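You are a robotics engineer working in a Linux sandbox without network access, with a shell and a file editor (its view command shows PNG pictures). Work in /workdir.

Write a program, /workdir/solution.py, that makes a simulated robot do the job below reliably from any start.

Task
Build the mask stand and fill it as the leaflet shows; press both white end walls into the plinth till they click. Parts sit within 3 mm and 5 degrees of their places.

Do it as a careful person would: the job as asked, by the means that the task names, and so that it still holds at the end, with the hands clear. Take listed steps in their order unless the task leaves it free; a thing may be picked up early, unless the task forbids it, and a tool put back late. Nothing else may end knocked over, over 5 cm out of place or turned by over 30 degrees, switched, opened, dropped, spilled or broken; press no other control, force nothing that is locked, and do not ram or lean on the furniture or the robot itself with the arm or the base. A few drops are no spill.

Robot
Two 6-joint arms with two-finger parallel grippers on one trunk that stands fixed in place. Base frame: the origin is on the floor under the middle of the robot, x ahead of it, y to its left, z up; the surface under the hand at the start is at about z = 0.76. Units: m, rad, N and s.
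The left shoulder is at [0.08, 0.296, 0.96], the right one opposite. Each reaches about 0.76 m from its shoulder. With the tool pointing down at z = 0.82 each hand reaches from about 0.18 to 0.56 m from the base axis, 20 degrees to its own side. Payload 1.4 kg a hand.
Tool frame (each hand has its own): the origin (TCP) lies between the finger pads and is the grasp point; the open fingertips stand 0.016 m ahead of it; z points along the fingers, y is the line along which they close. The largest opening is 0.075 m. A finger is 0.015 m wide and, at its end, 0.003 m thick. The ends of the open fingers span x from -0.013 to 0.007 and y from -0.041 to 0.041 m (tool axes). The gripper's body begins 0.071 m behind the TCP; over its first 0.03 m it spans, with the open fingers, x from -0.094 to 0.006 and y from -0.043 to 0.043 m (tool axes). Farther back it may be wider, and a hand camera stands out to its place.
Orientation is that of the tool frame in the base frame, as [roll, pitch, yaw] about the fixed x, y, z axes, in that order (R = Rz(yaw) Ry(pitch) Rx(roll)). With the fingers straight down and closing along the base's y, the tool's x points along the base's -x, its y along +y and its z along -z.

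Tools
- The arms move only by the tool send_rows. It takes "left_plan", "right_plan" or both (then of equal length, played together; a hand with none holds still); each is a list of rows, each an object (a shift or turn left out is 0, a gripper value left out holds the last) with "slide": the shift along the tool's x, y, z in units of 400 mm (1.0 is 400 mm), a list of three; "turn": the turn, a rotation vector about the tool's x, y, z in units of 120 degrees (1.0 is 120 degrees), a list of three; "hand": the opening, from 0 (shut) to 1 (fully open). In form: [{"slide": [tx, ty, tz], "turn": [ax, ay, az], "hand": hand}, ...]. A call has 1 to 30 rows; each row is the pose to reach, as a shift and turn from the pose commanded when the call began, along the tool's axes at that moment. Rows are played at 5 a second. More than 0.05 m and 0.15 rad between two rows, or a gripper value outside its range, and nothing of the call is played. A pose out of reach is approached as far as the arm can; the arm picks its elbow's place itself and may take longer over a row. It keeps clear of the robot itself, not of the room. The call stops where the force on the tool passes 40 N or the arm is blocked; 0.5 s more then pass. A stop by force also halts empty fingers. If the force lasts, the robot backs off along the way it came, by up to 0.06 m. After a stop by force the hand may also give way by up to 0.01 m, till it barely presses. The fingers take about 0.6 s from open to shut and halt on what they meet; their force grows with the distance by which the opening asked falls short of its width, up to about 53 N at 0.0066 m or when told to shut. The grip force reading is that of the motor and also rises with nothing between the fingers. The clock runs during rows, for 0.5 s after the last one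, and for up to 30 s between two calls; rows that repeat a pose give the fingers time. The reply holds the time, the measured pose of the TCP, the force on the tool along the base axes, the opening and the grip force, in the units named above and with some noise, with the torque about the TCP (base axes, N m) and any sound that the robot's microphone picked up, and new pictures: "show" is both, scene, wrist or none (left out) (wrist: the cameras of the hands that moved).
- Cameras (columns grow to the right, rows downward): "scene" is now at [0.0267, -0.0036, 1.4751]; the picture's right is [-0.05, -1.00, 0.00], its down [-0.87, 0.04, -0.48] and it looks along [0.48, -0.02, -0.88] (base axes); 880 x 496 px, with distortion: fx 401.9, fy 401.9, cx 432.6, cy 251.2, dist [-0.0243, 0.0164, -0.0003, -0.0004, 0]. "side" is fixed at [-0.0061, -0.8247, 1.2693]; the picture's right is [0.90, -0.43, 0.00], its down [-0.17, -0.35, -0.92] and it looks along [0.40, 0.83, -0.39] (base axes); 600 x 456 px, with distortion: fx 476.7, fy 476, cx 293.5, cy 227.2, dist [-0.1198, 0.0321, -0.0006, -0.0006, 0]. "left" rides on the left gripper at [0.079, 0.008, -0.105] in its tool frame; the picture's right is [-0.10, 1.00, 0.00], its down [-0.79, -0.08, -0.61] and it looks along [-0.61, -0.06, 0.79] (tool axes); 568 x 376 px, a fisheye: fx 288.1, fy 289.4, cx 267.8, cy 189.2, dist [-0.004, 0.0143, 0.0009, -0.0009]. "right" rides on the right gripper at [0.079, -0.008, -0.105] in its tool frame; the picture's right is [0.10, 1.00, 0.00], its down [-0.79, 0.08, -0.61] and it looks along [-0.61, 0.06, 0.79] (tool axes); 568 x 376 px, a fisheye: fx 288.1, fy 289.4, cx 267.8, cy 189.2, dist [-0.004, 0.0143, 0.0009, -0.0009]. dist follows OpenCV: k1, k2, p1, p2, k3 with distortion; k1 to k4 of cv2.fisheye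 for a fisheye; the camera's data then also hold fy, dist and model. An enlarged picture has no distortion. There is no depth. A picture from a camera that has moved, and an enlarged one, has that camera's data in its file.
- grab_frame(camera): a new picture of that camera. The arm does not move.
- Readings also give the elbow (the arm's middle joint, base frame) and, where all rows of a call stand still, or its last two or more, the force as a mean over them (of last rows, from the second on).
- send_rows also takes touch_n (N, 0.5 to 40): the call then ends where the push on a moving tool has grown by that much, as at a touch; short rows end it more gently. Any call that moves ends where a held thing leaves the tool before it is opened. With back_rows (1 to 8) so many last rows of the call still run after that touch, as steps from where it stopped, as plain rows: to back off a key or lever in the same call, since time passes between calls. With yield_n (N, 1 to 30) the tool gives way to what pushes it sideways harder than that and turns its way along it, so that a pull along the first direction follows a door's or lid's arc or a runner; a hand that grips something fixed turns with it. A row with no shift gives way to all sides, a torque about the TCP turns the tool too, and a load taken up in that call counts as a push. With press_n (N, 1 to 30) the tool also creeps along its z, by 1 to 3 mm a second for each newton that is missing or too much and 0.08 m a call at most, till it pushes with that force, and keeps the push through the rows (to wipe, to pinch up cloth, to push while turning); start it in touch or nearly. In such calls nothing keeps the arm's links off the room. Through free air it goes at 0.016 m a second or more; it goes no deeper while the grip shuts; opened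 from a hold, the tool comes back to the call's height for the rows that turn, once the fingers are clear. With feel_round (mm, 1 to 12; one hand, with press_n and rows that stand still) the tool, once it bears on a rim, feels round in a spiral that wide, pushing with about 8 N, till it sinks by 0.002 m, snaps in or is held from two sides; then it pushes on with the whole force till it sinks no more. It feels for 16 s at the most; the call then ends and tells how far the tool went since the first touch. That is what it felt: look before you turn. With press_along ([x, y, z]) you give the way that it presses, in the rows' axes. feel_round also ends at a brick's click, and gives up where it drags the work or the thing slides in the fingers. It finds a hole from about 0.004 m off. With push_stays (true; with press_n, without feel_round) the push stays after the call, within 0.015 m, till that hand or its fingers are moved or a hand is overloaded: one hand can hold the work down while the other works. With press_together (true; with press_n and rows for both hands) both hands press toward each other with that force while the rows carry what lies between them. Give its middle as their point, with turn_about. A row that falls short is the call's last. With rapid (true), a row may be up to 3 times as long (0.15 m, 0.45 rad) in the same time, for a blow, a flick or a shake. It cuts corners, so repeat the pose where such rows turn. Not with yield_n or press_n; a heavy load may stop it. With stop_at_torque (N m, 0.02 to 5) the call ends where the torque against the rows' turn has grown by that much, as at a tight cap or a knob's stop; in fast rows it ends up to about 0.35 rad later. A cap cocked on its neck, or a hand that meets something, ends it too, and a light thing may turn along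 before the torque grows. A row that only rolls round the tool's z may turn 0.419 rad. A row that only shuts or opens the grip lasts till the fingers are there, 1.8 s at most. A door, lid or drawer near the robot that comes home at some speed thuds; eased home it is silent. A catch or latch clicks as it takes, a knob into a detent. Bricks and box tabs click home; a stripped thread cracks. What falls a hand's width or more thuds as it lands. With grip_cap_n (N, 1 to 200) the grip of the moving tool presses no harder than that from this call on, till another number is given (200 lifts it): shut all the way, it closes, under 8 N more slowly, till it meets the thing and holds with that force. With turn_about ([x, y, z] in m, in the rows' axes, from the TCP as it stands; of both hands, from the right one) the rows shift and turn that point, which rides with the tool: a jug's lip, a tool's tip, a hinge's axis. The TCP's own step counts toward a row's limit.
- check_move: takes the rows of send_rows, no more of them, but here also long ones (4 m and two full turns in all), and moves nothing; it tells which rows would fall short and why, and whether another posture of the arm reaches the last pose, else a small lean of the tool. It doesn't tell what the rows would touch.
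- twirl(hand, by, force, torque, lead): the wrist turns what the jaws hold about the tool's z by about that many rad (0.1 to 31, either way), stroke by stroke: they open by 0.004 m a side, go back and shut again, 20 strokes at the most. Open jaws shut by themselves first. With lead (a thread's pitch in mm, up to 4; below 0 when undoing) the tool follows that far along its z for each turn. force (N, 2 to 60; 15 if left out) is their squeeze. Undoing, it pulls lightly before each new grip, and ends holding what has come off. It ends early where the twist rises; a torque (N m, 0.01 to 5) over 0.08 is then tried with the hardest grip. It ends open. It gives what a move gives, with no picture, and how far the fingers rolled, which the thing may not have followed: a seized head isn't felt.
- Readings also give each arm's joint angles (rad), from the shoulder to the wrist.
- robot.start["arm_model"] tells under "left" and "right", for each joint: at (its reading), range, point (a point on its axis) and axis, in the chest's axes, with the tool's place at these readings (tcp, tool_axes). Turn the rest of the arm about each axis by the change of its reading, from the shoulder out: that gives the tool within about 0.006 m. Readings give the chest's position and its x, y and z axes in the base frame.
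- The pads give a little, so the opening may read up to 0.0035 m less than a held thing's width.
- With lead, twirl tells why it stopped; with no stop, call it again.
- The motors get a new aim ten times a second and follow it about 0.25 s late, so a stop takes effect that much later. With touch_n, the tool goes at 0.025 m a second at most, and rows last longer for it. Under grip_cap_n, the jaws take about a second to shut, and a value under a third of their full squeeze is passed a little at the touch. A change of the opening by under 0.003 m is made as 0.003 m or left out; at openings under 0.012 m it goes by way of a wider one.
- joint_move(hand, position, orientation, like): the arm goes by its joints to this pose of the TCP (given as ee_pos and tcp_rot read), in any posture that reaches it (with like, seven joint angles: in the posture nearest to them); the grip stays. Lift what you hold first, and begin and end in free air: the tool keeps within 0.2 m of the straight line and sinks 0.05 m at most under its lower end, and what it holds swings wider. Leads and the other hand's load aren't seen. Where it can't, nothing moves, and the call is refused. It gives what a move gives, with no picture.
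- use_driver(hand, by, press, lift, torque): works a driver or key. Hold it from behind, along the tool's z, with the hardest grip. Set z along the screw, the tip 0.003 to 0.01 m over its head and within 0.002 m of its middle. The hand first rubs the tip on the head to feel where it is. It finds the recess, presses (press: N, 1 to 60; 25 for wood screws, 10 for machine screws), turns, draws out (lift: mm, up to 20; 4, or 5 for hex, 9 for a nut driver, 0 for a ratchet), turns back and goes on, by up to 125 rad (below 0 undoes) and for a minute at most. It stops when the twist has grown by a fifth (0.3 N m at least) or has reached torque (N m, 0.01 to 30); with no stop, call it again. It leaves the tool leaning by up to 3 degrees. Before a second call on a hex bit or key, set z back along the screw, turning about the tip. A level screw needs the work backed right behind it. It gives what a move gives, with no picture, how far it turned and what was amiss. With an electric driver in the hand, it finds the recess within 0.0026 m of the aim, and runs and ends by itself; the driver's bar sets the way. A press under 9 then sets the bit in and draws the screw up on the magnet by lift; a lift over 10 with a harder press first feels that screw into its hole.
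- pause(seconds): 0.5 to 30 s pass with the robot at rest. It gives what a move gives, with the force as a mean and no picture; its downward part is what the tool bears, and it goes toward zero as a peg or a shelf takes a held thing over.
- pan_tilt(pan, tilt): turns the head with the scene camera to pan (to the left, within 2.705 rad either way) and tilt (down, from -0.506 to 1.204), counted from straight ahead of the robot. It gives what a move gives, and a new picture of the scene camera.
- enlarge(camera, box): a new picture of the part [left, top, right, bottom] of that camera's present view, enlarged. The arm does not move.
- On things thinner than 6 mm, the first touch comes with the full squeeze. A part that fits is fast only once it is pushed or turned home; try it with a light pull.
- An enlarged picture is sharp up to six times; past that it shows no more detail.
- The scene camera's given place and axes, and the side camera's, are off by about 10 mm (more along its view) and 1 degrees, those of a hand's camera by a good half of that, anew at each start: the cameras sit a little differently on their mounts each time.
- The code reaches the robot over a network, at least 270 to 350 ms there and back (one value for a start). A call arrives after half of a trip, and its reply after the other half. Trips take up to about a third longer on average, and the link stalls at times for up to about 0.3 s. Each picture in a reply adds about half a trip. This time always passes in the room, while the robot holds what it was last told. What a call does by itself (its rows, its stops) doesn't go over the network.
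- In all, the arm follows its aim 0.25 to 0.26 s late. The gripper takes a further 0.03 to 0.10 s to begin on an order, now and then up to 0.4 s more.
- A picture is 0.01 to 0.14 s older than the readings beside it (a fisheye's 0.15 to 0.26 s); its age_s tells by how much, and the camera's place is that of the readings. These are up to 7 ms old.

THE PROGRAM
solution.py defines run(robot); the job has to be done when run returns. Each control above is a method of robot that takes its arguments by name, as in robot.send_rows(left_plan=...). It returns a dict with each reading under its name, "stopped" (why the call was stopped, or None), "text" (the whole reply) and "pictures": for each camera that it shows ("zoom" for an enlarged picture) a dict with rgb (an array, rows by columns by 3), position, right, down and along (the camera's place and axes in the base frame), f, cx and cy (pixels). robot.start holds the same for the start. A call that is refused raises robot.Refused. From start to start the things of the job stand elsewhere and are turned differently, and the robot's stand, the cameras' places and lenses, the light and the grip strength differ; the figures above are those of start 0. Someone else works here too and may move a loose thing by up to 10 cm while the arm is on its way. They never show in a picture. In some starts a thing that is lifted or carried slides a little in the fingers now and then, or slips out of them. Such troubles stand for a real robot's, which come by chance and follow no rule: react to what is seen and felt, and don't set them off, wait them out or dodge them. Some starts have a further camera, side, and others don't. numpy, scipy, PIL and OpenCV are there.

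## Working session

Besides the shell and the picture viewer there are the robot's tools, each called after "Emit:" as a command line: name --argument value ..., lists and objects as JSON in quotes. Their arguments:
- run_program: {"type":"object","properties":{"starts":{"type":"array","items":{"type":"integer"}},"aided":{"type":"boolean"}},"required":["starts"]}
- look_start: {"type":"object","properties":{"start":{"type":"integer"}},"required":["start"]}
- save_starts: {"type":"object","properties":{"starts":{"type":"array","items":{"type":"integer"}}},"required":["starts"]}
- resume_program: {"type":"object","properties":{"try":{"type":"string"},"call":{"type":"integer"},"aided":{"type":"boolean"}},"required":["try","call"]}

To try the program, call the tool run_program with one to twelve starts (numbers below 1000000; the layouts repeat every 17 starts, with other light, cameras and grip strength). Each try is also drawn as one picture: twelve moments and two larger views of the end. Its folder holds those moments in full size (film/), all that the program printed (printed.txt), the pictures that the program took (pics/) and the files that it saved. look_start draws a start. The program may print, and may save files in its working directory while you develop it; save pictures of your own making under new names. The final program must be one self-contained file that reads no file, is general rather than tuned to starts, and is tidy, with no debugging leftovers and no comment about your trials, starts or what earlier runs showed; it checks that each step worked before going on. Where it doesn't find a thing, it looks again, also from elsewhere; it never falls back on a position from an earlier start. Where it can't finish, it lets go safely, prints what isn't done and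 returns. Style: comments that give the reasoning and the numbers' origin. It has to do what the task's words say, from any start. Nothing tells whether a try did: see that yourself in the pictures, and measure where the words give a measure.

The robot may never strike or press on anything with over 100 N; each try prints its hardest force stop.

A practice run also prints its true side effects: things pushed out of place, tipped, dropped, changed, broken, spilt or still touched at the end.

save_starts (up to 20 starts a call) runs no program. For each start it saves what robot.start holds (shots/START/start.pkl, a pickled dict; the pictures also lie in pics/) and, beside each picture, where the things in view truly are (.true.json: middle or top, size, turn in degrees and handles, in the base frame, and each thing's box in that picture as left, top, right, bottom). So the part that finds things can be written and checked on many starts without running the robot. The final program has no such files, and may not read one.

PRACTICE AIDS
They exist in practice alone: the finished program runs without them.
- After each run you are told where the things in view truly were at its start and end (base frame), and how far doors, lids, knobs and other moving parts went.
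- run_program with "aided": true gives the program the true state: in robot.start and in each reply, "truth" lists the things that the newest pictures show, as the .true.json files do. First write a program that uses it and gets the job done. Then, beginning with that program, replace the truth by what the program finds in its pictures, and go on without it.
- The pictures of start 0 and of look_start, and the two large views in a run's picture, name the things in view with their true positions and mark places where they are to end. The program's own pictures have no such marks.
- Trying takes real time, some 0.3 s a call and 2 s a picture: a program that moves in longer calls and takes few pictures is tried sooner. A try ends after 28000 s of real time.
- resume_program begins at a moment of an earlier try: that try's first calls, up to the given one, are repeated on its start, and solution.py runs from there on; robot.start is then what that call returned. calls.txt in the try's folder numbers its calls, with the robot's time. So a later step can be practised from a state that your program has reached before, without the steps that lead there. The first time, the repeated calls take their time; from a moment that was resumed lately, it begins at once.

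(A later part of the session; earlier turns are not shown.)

```bash
cd /workdir; ls; wc -l src/*.py dev/*.py; cat src/10_geometry.py src/20_kinematics.py src/30_shapes.py src/35_parts.py
```

```text
dev
pics
runs
shots
solution.py
src
start0
v
  103 src/10_geometry.py
   84 src/20_kinematics.py
  136 src/30_shapes.py
   38 src/35_parts.py
  240 src/40_vision.py
   68 src/50_clearance.py
  202 src/60_arm.py
  120 src/65_route.py
  193 src/70_bench.py
   89 src/80_grips.py
  237 src/90_steps.py
   59 dev/base.py
   12 dev/flow.py
   27 dev/layouts.py
   19 dev/lib.py
   10 dev/mont.py
   10 dev/s1.py
   21 dev/s2.py
   79 dev/shim.py
   20 dev/t1.py
   11 dev/t10.py
   10 dev/t11.py
   18 dev/t12.py
   21 dev/t13.py
   13 dev/t14.py
   21 dev/t2.py
   54 dev/t3.py
   29 dev/t4.py
   25 dev/t5.py
   32 dev/t6.py
   28 dev/t7.py
   27 dev/t8.py
   18 dev/t9.py
 2074 total
import re
from collections import Counter
from itertools import product

import cv2
import numpy as np
from scipy.sparse.csgraph import shortest_path
from scipy.spatial.transform import Rotation

# ------------------------------------------------------------------ poses
# A pose is a 4 x 4 matrix. Lengths are in metres; MM and DEG make small
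# figures readable.

MM = 0.001
DEG = np.pi / 180
X, Y, Z = np.eye(3)


def turn(vector):
    """The rotation matrix of a rotation vector."""
    return cv2.Rodrigues(np.array(vector, float))[0]


def turn_vector(R):
    return Rotation.from_matrix(R[:3, :3]).as_rotvec()


def pose(R=np.eye(3), p=(0, 0, 0)):
    T = np.eye(4)
    T[:3, :3], T[:3, 3] = R[:3, :3], p
    return T


def at(x=0.0, y=0.0, z=0.0):
    return pose(p=(x, y, z))


def spin(axis, angle):
    return pose(turn(np.asarray(axis) * angle))


def inverse(T):
    return pose(T[:3, :3].T, -T[:3, :3].T @ T[:3, 3])


def apply(T, points):
    return np.asarray(points) @ T[:3, :3].T + T[:3, 3]


def unit(v):
    return v / (np.linalg.norm(v, axis=-1, keepdims=True) + 1e-12)


def shifted(T, by):
    return pose(T, T[:3, 3] + by)


def nudged(T, step):
    """T shifted by step[:3] and turned about its own origin by step[3:]."""
    return pose(turn(step[3:]) @ T[:3, :3], T[:3, 3] + step[:3])


def gap(A, B):
    """The step that nudges A into B."""
    return np.r_[B[:3, 3] - A[:3, 3], turn_vector(B[:3, :3] @ A[:3, :3].T)]


def apart(A, B):
    """Distance and angle between two poses."""
    step = gap(A, B)
    return np.linalg.norm(step[:3]), np.linalg.norm(step[3:])


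def line(A, B, shift, angle):
    """Poses from A (left out) to B, at most this shift and angle apart."""
    far, turned = apart(A, B)
    count = max(1, int(np.ceil(max(far / shift, turned / angle) - 1e-9)))
    step = gap(A, B)
    return [nudged(A, step * k / count) for k in range(1, count + 1)]


def heading(v):
    return np.arctan2(v[1], v[0])


def wrapped(angle):
    return (angle + np.pi) % (2 * np.pi) - np.pi


def angle_about(axis, a, b):
    """The signed angle from a to b (rows of vectors) about an axis."""
    return np.arctan2(np.sum(np.cross(a, b) * axis, -1), np.sum(a * b, -1))


def rotated(v, axis, angle):
    """Rodrigues' formula for rows of vectors, axes and angles."""
    c, s = np.cos(angle)[..., None], np.sin(angle)[..., None]
    along = np.sum(axis * v, -1, keepdims=True) * axis
    return along + (v - along) * c + np.cross(axis, v) * s


# Fingers straight down, closing along y, the hand's camera toward the robot.
DOWN = pose(np.diag([-1.0, 1.0, -1.0]))


# ------------------------------------------------------------- kinematics

class Chain:
    """The joints of one arm, as robot.start["arm_model"] gives them.

    A swivel carries three parallel hinges (shoulder, elbow, wrist), then come
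    a sideways hinge and the roll, whose axes cross. So the joint angles of a
    tool pose follow in closed form, for many poses at once.
    """

    USED = [0, 1, 3, 4, 5, 6]  # the model's third joint is a locked dummy

    def __init__(self, model, chest):
        self.rest = np.array(model["at"])[self.USED]
        self.limits = np.array(model["range"])[self.USED]
        self.points = apply(chest, np.array(model["point"])[self.USED])
        self.axes = unit(np.array(model["axis"])[self.USED] @ chest[:3, :3].T)
        axes = Rotation.from_matrix(np.array(model["tool_axes"]).T)
        self.tool = chest @ pose(axes.as_matrix(), model["tcp"])
        self.shoulder = self.points[1]
        roll, axis = self.points[5], self.axes[5]
        self.cross = roll + axis * ((self.points[4] - roll) @ axis)
        self.cross_in_tool = apply(inverse(self.tool), self.cross)

    def forward(self, q):
        """The tool's pose for each row of joint angles."""
        T = self.tool
        turns = (np.reshape(q, (-1, 6)) - self.rest).T
        for point, axis, angle in zip(self.points[::-1], self.axes[::-1],
                                      turns[::-1]):
            step = np.tile(np.eye(4), (len(angle), 1, 1))
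            step[:, :3, :3] = Rotation.from_rotvec(np.outer(angle, axis)).as_matrix()
            step[:, :3, 3] = point - step[:, :3, :3] @ point
            T = step @ T
        return T

    def jacobian(self, q):
        """How the tool is nudged by a turn of each joint."""
        here, *there = self.forward(q + 1e-4 * np.eye(7, 6, -1))
        return np.array([gap(here, T) for T in there]).T / 1e-4

    def solve(self, poses):
        """Joint angles, and the places of elbow, wrist and axis crossing."""
        T = np.asarray(poses).reshape(-1, 4, 4)
        swivel, hinge = self.axes[0], self.axes[1]
        base, shoulder, elbow, wrist = self.points[:4]
        level = np.array([1.0, 1.0, 0.0])
        cross = T[:, :3, 3] + T[:, :3, :3] @ self.cross_in_tool
        q0 = angle_about(swivel, (self.cross - base) * level,
                         (cross - base) * level)
        # Everything else is worked out with the swivel turned back.
        ahead = rotated(T[:, :3, 2], swivel, -q0)
        side = rotated(T[:, :3, 0], swivel, -q0)
        aim = base + rotated(cross - base, swivel, -q0)
        pitch = angle_about(hinge, np.cross(hinge, self.tool[:3, 2]),
                            np.cross(hinge, ahead))
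        aim = aim - rotated(self.cross - wrist, hinge, pitch) - shoulder
        upper, fore = elbow - shoulder, wrist - elbow
        a, b = np.linalg.norm(upper), np.linalg.norm(fore)
        cosine = (np.sum(aim ** 2, 1) - a * a - b * b) / (2 * a * b)
        bend = angle_about(hinge, upper, fore)
        q2 = np.sign(bend) * np.arccos(np.clip(cosine, -1, 1)) - bend
        q1 = angle_about(hinge, upper + rotated(fore, hinge, q2), aim)
        q3 = wrapped(pitch - q1 - q2)
        sideways = rotated(self.axes[4], hinge, pitch)
        q4 = angle_about(sideways, rotated(self.tool[:3, 2], hinge, pitch),
                         ahead)
        rolled = rotated(rotated(self.tool[:3, 0], hinge, pitch), sideways, q4)
        q5 = angle_about(ahead * np.sign(self.axes[5] @ self.tool[:3, 2]),
                         rolled, side)
        signs = np.r_[1, np.sign(self.axes[1:4] @ hinge), 1, 1]
        q = self.rest + np.stack([q0, q1, q2, q3, q4, q5], 1) * signs
        q[:, 5] = wrapped(q[:, 5])
        links = [shoulder + rotated(upper, hinge, q1), shoulder + aim]
        links = [base + rotated(p - base, swivel, q0) for p in links]
        return q, np.stack(links + [cross], 1)

    def spare(self, q):
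        """The least distance (rad) to a joint's limit; below 0 out of reach.
        A nearly straight elbow follows badly, so that counts as a limit too."""
        slack = np.minimum(q - self.limits[:, 0], self.limits[:, 1] - q)
        return np.minimum(slack.min(1), q[:, 2] - 0.45)


# ----------------------------------------------------------------- shapes

def crossed_boxes(boxes, points, eye):
    """The slab test: does the line from each point to the eye cross a box?"""
    with np.errstate(divide="ignore", invalid="ignore"):
        t = (boxes[:, :, None] - points[:, None]) / (eye - points)[:, None]
    enter, leave = t.min(1).max(2), t.max(1).min(2)
    return ((enter < leave) & (leave > 0) & (enter < 1)).any(0)


class Shape:
    """A solid made of boxes less box-shaped cuts, with points on its edges.

    Boxes are (x0, x1, y0, y1, z0, z1) in millimetres. Edges are rounded with
    the radius given, which moves their place in a picture a little.
    """

    SPACING = 1.5 * MM

    def __init__(self, solids, cuts=(), radius=0.5):
        self.radius = radius * MM
        every = np.array(list(solids) + list(cuts), float).reshape(-1, 3, 2)
        grid = [np.unique(every[:, a]) for a in range(3)]
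        full = np.zeros([len(g) - 1 for g in grid], bool)
        for k, box in enumerate(every):
            cells = [slice(*np.searchsorted(g, b)) for g, b in zip(grid, box)]
            full[tuple(cells)] = k < len(solids)
        grid = [g * MM for g in grid]
        self.low = np.array([g[0] for g in grid])
        self.high = np.array([g[-1] for g in grid])
        self.size = self.high - self.low
        self.middle = (self.high + self.low) / 2
        self.bounds = np.array([self.low, self.high])
        self.boxes = self._merge(full, grid)
        self._sample_edges(full, grid)

    @staticmethod
    def _merge(full, grid):
        """Cover the filled cells with few boxes, for ray tests."""
        boxes, todo = [], full.copy()
        while todo.any():
            low = np.argwhere(todo)[0]
            high = low + 1
            for a in np.argsort(full.shape):
                while high[a] < full.shape[a]:
                    more = high + np.eye(3, dtype=int)[a]
                    if not full[tuple(map(slice, low, more))].all():
                        break
                    high = more
            todo[tuple(map(slice, low, high))] = False
            boxes.append([[g[i] for g, i in zip(grid, end)]
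                          for end in (low, high)])
        return np.array(boxes)

    def _sample_edges(self, full, grid):
        """An edge runs where one or three of four cells round it are full."""
        rows = []
        for a in range(3):
            b, c = (a + 1) % 3, (a + 2) % 3
            cells = np.pad(full.transpose(a, b, c), 1).astype(int)
            for j, k in np.ndindex(len(grid[b]), len(grid[c])):
                round_it = cells[:, j:j + 2, k:k + 2].reshape(-1, 4)
                kind = round_it @ [1, 2, 4, 8]
                ends = np.flatnonzero(np.diff(kind))
                for i, stop in zip(ends, ends[1:]):
                    four = round_it[i + 1]
                    if four.sum() not in (1, 3):
                        continue
                    convex = four.sum() == 1
                    odd = np.argmax(four == convex)
                    sign = -1 if convex else 1
                    sides = (sign * (2 * (odd // 2) - 1) * np.eye(3)[b],
                             sign * (2 * (odd % 2) - 1) * np.eye(3)[c])
                    first = grid[a][i] + self.radius + 0.5 * MM
                    last = grid[a][stop] - self.radius - 0.5 * MM
                    count = max(1, int((last - first) / self.SPACING))
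                    for t in (np.arange(count) + 0.5) / count:
                        p = np.zeros(3)
                        p[[a, b, c]] = (first + t * (last - first),
                                        grid[b][j], grid[c][k])
                        rows.append(np.r_[p, np.eye(3)[a], *sides, convex])
        rows = np.array(rows)
        self.points, self.along, self.face_a, self.face_b = np.split(
            rows[:, :12], 4, 1)
        self.convex = rows[:, 12] > 0
        # An evenly spread number for each point, to thin the points out by.
        self.rank = (np.arange(len(rows)) * 0.618034) % 1

    def outline(self, eye):
        """Where the rounded edges appear from an eye in the shape's frame,
        which of them face it, and which of those bound the silhouette."""
        ray = unit(eye - self.points)
        a = np.sum(ray * self.face_a, 1)
        b = np.sum(ray * self.face_b, 1)
        out = unit(self.face_a + self.face_b)
        # A face seen almost edge-on is too thin to show both of its edges.
        rim = self.convex & (np.minimum(a, b) < 0.02)
        facing = np.where(self.convex, np.maximum(a, b) > 0.02,
                          np.minimum(a, b) > 0.1)
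        across = unit(np.cross(ray, self.along))
        across *= np.sign(np.sum(across * out, 1))[:, None]
        bulge = np.where(rim[:, None], across, out) - self.face_a - self.face_b
        points = self.points + self.radius * self.convex[:, None] * bulge
        return points, out, facing, rim

    def hides(self, points, eye):
        """Whether the solid lies between an eye and each of the points."""
        return crossed_boxes(self.boxes, points[None], eye[None, None])

    def distance(self, points):
        """Distance of points from the solid; below 0 inside one of its boxes."""
        d = np.maximum(self.boxes[:, 0, None] - points,
                       points - self.boxes[:, 1, None])
        outside = np.linalg.norm(np.maximum(d, 0), axis=2)
        return (outside + np.minimum(d.max(2), 0)).min(0)


class Wire(Shape):
    """Lines (in millimetres) that show from wherever the camera is."""

    def __init__(self, lines):
        rows = [np.r_[p, unit(b - a)] for points in np.array(lines) * MM
                for a, b in zip(points, points[1:])
                for p in np.linspace(a, b, 12)[1:-1]]
        self.points, self.along = np.split(np.array(rows), 2, 1)
        self.rank = np.zeros(len(rows))

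    def outline(self, eye):
        every = np.ones(len(self.points), bool)
        return self.points, 0 * self.points, every, every


def block(thick, long, z0, z1, x=0.0, y=0.0):
    return (x - thick / 2, x + thick / 2, y - long / 2, y + long / 2, z0, z1)


# The parts, measured by fitting these models to close-ups. Each stands on its
# origin, with its thickness along x and its length along y.
SLOT_Y, SLOT_FLOOR, PLINTH_TOP = 98, 8, 22
GROOVE_X = 47
PLINTH = Shape([block(128, 232, 0, PLINTH_TOP)],
               [block(113, 15, SLOT_FLOOR, PLINTH_TOP, y=y)
                for y in (-SLOT_Y, SLOT_Y)])
WALL = Shape([block(14, 112, 0, 130)],
             [block(4, 5.2, 14, 130, x, y)
              for x in (-5, 5) for y in (-GROOVE_X, 0, GROOVE_X)]
             + [block(14, 13.2, 120, 130)])
RAIL = Shape([block(12, 236, 0, 44)],
             [block(12, 15.2, 0, 11, y=y) for y in (-SLOT_Y, SLOT_Y)])
PANELS = {colour: Shape([block(4, 189, 0, high)])
          for colour, high in (("blue", 70), ("orange", 58), ("green", 46))}
BUNDLES = {"blue": Shape([block(32, 175, 0, 92)], radius=2),
           "yellow": Shape([block(32, 150, 0, 85)], radius=2)}
# The parts board has its origin in the middle of its top. Its wooden blocks
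# are the panels' rack and the holders for the walls and the rail.
BOARD_THICK = 10.5
BOARD = Shape([block(310, 680, -BOARD_THICK, 0)])
BLOCKS = Shape(
    [(x0, x1, y - 8, y + 8, 0, 16) for y in (175, 300)
     for x0, x1 in ((-134, -117.5), (-112.5, -62.5), (-57.5, -7.5), (-2.5, 14))]
    + [(-75, -45, y0, y1, 0, 16) for y0, y1 in ((-182.5, -166.5), (-267.5, -197.5))]
    + [block(14, 16, 0, 16, x, y) for x in (88.5, 115.5) for y in (-160, -260)],
    radius=1)
TABLE_Z = 0.76
# The outline of the fully open fingers, as the hand's own camera shows it.
FINGERS = Wire([[(x, side * (37.5 + y), z) for x, y, z in points]
                for side in (-1, 1) for points in (
                    ((7, 1.8, 15.2), (7, 6.4, -11.3), (6, 19, -41)),
                    ((6.1, -0.7, 16.2), (-3.8, -0.9, 15.8), (-13, -0.6, 6.8)))])
# The leaflet leans back by 27 degrees on an easel; its origin is at its foot.
LEAFLET = Shape([(0, 3, -210, 210, 0, 297)])
LEAFLET_LEAN = spin(Y, 27 * DEG)
```

```bash
cd /workdir; cat src/40_vision.py src/50_clearance.py
```

```text
# ----------------------------------------------------- fitting to pictures

class Body:
    """A thing or a camera with a pose T in the room. It may ride on another."""

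    def __init__(self, name, shape=None, T=None):
        self.name, self.shape = name, shape
        self.carrier, self.local = None, T

    @property
    def T(self):
        if self.carrier is None or self.local is None:
            return self.local
        return self.carrier.T @ self.local

    @T.setter
    def T(self, T):
        alone = self.carrier is None or T is None
        self.local = T if alone else inverse(self.carrier.T) @ T

    def ride_on(self, carrier):
        T, self.carrier = self.T, carrier
        self.T = T

    def mover(self, free):
        """The free body that this one moves with, if any."""
        return self if self in free else self.carrier if self.carrier in free else None


def camera_pose(picture):
    axes = np.stack([picture[k] for k in ("right", "down", "along")], 1)
    return pose(Rotation.from_matrix(axes).as_matrix(), picture["position"])


class View:
    """An enlarged (so undistorted) picture and the camera that took it."""

    def __init__(self, picture, camera):
        self.camera = camera
        self.f = picture["f"]
        # cx and cy count from the picture's corner, arrays from pixel centres.
        self.centre = np.array([picture["cx"], picture["cy"]]) - 0.5
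        self.rgb = np.asarray(picture["rgb"], np.float32)
        self.size = np.array(self.rgb.shape[1::-1])
        smooth = cv2.GaussianBlur(self.rgb, (0, 0), 1.0)
        self.slopes = [cv2.Sobel(smooth, -1, *d, scale=1 / 8)
                       for d in ((1, 0), (0, 1))]
        # Most of a picture is plain, so the median slope is its grain.
        self.grain = np.median(np.linalg.norm(self.slopes[0], axis=2)) + 0.1
        self.blockers = None  # Boxes of the robot's parts that are in the way

    def project(self, points):
        local = apply(inverse(self.camera.T), points)
        depth = np.maximum(local[..., 2:], 1e-3)
        return self.f * local[..., :2] / depth + self.centre, local[..., 2]

    def holds(self, pixels, border=3):
        return ((pixels > border) & (pixels < self.size - 1 - border)).all(-1)

    def hidden(self, points, solids):
        eye = self.camera.T[:3, 3]
        hidden = np.zeros(len(points), bool)
        if self.blockers:
            hidden = self.blockers.hides(points, eye)
        for shape, T in solids:
            back = inverse(T)
            hidden[~hidden] = shape.hides(apply(back, points[~hidden]),
                                          apply(back, eye))
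        return hidden


def read_pixels(image, pixels):
    grid = np.asarray(pixels, np.float32)
    flat = grid.reshape(-1, 2)
    spare = -len(flat) % 256  # remap takes maps under 32768 rows only
    flat = np.pad(flat, ((0, spare), (0, 0))).reshape(-1, 256, 2)
    got = cv2.remap(image, flat, None, cv2.INTER_LINEAR,
                    borderMode=cv2.BORDER_REPLICATE)
    got = got.reshape(flat.shape[0] * 256, -1)[:grid.size // 2]
    return got.reshape(grid.shape[:-1] + image.shape[2:])


class Marks:
    """The points of one body's edges that one view should show."""

    PITCH = 6  # pixels between the points used

    def __init__(self, view, body, solids):
        self.view, self.body = view, body
        shape, T = body.shape, body.T
        eye = apply(inverse(T), view.camera.T[:3, 3])
        local, out, facing, rim = shape.outline(eye)
        points = apply(T, local)
        pixels, depth = view.project(points)
        run = view.project(apply(T, local + shape.along * shape.SPACING))[0]
        run -= pixels
        keep = (facing & (depth > 0.03) & view.holds(pixels)
                & (shape.rank < np.linalg.norm(run, axis=1) / self.PITCH))
        lifted = apply(T, shape.points[keep] + out[keep] * 0.2 * MM)
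        keep[keep] = ~view.hidden(lifted, solids)
        self.index, self.rim = np.flatnonzero(keep), rim[keep]
        self.points, self.pixels = points[keep], pixels[keep]
        self.normals = unit(run[keep])[:, ::-1] * [1, -1]
        # Pixels that each point moves across its edge for a metre's shift.
        off = (self.pixels - view.centre) / view.f
        slope = np.c_[self.normals, -np.sum(self.normals * off, 1)]
        self.gain = slope @ view.camera.T[:3, :3].T * view.f / depth[keep, None]

    def __len__(self):
        return len(self.points)

    def jacobian(self, free):
        J = np.zeros((len(self), 6 * len(free)))
        for body, sign in ((self.body.mover(free), 1), (self.view.camera, -1)):
            if body:
                k = 6 * free.index(body)
                arm = self.points - body.T[:3, 3]
                J[:, k:k + 6] += sign * np.c_[self.gain, np.cross(arm, self.gain)]
        return J

    def edges(self, reach, most=8):
        """Offsets and strengths (0 to 1) of the picture's edges that run
        past each point, within so many pixels."""
        steps = np.arange(-reach - 1, reach + 2)
        n = self.normals[:, None]
        across = np.zeros((len(self), len(steps), 3), np.float32)
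        along = across.copy()
        for side in (-2, 0, 2):
            where = (self.pixels[:, None] + n * steps[:, None]
                     + side * n[..., ::-1] * [1, -1])
            gx, gy = (read_pixels(s, where) for s in self.view.slopes)
            across += (gx * n[..., :1] + gy * n[..., 1:]) / 3
            along += (gx * n[..., 1:] - gy * n[..., :1]) / 3
        size = np.linalg.norm(across, axis=2)
        before, here, after = size[:, :-2], size[:, 1:-1], size[:, 2:]
        clear = (here - 2 * np.linalg.norm(along, axis=2)[:, 1:-1]
                 - 1.2 * self.view.grain)
        clear = np.maximum(clear, 0) * (here >= before) * (here > after)
        strength = clear / (clear + 2.0)
        curve = np.minimum(before - 2 * here + after, -1e-6)
        offset = steps[1:-1] + np.clip((before - after) / (2 * curve), -1, 1)
        best = np.argsort(-strength, 1)[:, :most]
        pad = ((0, 0), (0, most - best.shape[1]))
        return (np.pad(np.take_along_axis(offset, best, 1), pad),
                np.pad(np.take_along_axis(strength, best, 1), pad))


class Prior:
    """A body is expected at a pose, in the room or relative to an anchor,
    give or take so many millimetres and degrees along the pose's own axes."""

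    def __init__(self, body, T, mm, deg, anchor=None):
        self.body, self.T, self.anchor = body, T, anchor
        self.spread = np.r_[np.ones(3) * mm * MM, np.ones(3) * deg * DEG]

    def rows(self, free):
        wanted = self.T if self.anchor is None else self.anchor.T @ self.T
        scale = np.kron(np.eye(2), wanted[:3, :3].T) / self.spread[:, None]
        J = np.zeros((6, 6 * len(free)))
        if self.body in free:
            k = 6 * free.index(self.body)
            J[:, k:k + 6] = scale
        if self.anchor in free:
            k = 6 * free.index(self.anchor)
            lever = np.eye(6)
            lever[:3, 3:] = np.cross(wanted[:3, 3] - self.anchor.T[:3, 3],
                                     np.eye(3))
            J[:, k:k + 6] -= scale @ lever
        return J, scale @ gap(wanted, self.body.T)


EDGE_NOISE = 1.0  # pixels; neighbouring points err alike, so it is generous
STRAY = 0.25      # an edge this weak and right on the spot counts for half


def match(offsets, strengths, moved, blur):
    """For each point, where its edge lies and how sure that is."""
    near = strengths * np.exp(-0.5 * ((offsets - moved[..., None]) / blur) ** 2)
    total = near.sum(-1) + 1e-9
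    return (near * offsets).sum(-1) / total, total / (total + STRAY)


def fit_once(marks, free, priors, reach, tries, rng):
    """One linearised fit. Edges are matched softly, first widely and then
    narrowly, from several guesses at once; the best match is taken."""
    J = np.vstack([m.jacobian(free) for m in marks])
    P, miss = (np.concatenate(a) for a in zip(*(p.rows(free) for p in priors)))
    held, pull = P.T @ P, -P.T @ miss
    loose = np.linalg.inv(held)
    if reach is None:
        wander = np.sqrt(np.sum(J @ loose * J, 1))
        reach = int(np.clip(2.5 * np.percentile(wander, 80), 4, 60))
    offsets, strengths = (np.vstack(a) for a in
                          zip(*(m.edges(reach) for m in marks)))
    steps = rng.multivariate_normal(loose @ pull, loose, tries,
                                    method="cholesky")
    steps[0] = 0
    first = reach / (3 if tries == 1 else 5)
    for blur in np.geomspace(max(first, 1.2), 0.8, 10):
        aim, sure = match(offsets, strengths, steps @ J.T, blur)
        weight = sure / max(EDGE_NOISE, blur) ** 2
        H = (J.T * weight[:, None]) @ J + held
        steps = np.linalg.solve(H, ((weight * aim) @ J + pull)[..., None])[..., 0]
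    sure = match(offsets, strengths, steps @ J.T, 1.0)[1]
    cost = np.sum((steps @ P.T + miss) ** 2, 1)
    best = np.argmax(sure.sum(1) - 1.5 * cost)
    moved = [nudged(body.T, step)
             for body, step in zip(free, steps[best].reshape(-1, 6))]
    for body, T in sorted(zip(free, moved), key=lambda m: bool(m[0].carrier)):
        body.T = T
    return np.split(sure[best], np.cumsum([len(m) for m in marks])[:-1]), H[best]


class Fit:
    """Moves the free bodies till the edges of the seen ones match the views.
    All of the solids can hide edges."""

    def __init__(self, views, seen, solids, free, priors, tries=24):
        rng = np.random.default_rng(0)
        self.marks, self.sure, self.free, self.H = [], [], free, None
        rounds = [(None, tries), (6, 1), (3, 1)] if tries else [(4, 1), (3, 1)]
        for reach, count in rounds:
            placed = [(b.shape, b.T) for b in solids]
            marks = [Marks(v, b, placed) for v in views for b in seen
                     if b.mover(free) or v.camera in free]
            self.marks = [m for m in marks if len(m)]
            if not self.marks:
                self.sure = []
                return
            self.sure, self.H = fit_once(self.marks, free, priors, reach,
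                                         count, rng)

    def support(self, body=None, view=None):
        """How many points found their edge, and which share of all that is."""
        sure = [s for m, s in zip(self.marks, self.sure)
                if body in (None, m.body) and view in (None, m.view)]
        found = np.concatenate(sure + [[]]) > 0.4
        return found.sum(), found.sum() / max(len(found), 1)


# -------------------------------------------------------------- clearance

def hand_boxes(opening):
    """The hand in its tool frame (mm), taken from pictures of it: two
    wedge-shaped fingers in steps, the carriage, the motor and the camera."""
    half = opening / 2 / MM
    steps = ((8, 16, -9, 3.5), (0, 8, -14, 5), (-12, 0, -20, 7), (-26, -12, -28, 13),
             (-41, -26, -42, 20), (-56, -41, -65, 25), (-71, -56, -90, 28))
    fingers = [(x0, 7, *sorted((s * half, s * (half + thick))), z0, z1)
               for s in (-1, 1) for z0, z1, x0, thick in steps]
    return fingers + [(-94, 6, -45, 45, -92, -71), (-76, -12, -32, 32, -195, -92),
                      (68, 108, -24, 24, -140, -103)]


class Boxes:
    """Oriented boxes: for each of several moments, the same set of them."""

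    def __init__(self, middles, axes, halves):
        self.middles, self.axes = middles, axes
        self.halves = np.broadcast_to(halves, middles.shape)

    @classmethod
    def riding(cls, poses, corners):
        """Boxes (low and high corner) that ride with each of the poses."""
        T = np.asarray(poses).reshape(-1, 4, 4)
        corners = np.asarray(corners).reshape(-1, 2, 3)
        middles = corners.mean(1) @ T[:, :3, :3].transpose(0, 2, 1)
        axes = np.repeat(T[:, None, :3, :3], len(corners), 1)
        return cls(middles + T[:, None, :3, 3], axes,
                   (corners[:, 1] - corners[:, 0]) / 2)

    @classmethod
    def join(cls, sets):
        return cls(*(np.concatenate([getattr(s, name) for s in sets], 1)
                     for name in ("middles", "axes", "halves")))

    def clearance(self, fixed, enough=0.04):
        """For each moment, the least gap to a fixed set of boxes, by the
        separating-axis test. Gaps over `enough` aren't told apart."""
        least = np.full(len(self.middles), enough)
        between = fixed.middles[0] - self.middles[:, :, None]
        local = np.einsum("nabi,bij->nabj", between, fixed.axes[0])
        rough = (np.linalg.norm(np.maximum(abs(local) - fixed.halves[0], 0), axis=3)
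                 - np.linalg.norm(self.halves, axis=2)[..., None])
        n, a, b = np.nonzero(rough < enough)
        A = self.axes[n, a].transpose(0, 2, 1)
        B = fixed.axes[0, b].transpose(0, 2, 1)
        crossed = np.cross(A[:, :, None], B[:, None]).reshape(-1, 9, 3)
        ways = unit(np.concatenate([A, B, crossed], 1))
        gaps = abs(ways @ between[n, a, b, :, None])
        for axes, halves in ((A, self.halves[n, a]), (B, fixed.halves[0, b])):
            gaps -= abs(ways @ axes.transpose(0, 2, 1)) @ halves[..., None]
        gaps[np.linalg.norm(ways, axis=2) < 0.5] = -1
        np.minimum.at(least, n, gaps.max((1, 2), initial=-1))
        return least

    def hides(self, points, eye):
        """Whether a box lies between an eye and each of the points."""
        local = np.einsum("bpi,bij->bpj", np.vstack([eye, points])
                          - self.middles[0, :, None], self.axes[0])
        ends = np.stack([-self.halves[0], self.halves[0]], 1)
        return crossed_boxes(ends, local[:, 1:], local[:, :1])


def corners_of(boxes):
    return np.array(boxes, float).reshape(-1, 3, 2).transpose(0, 2, 1) * MM
```

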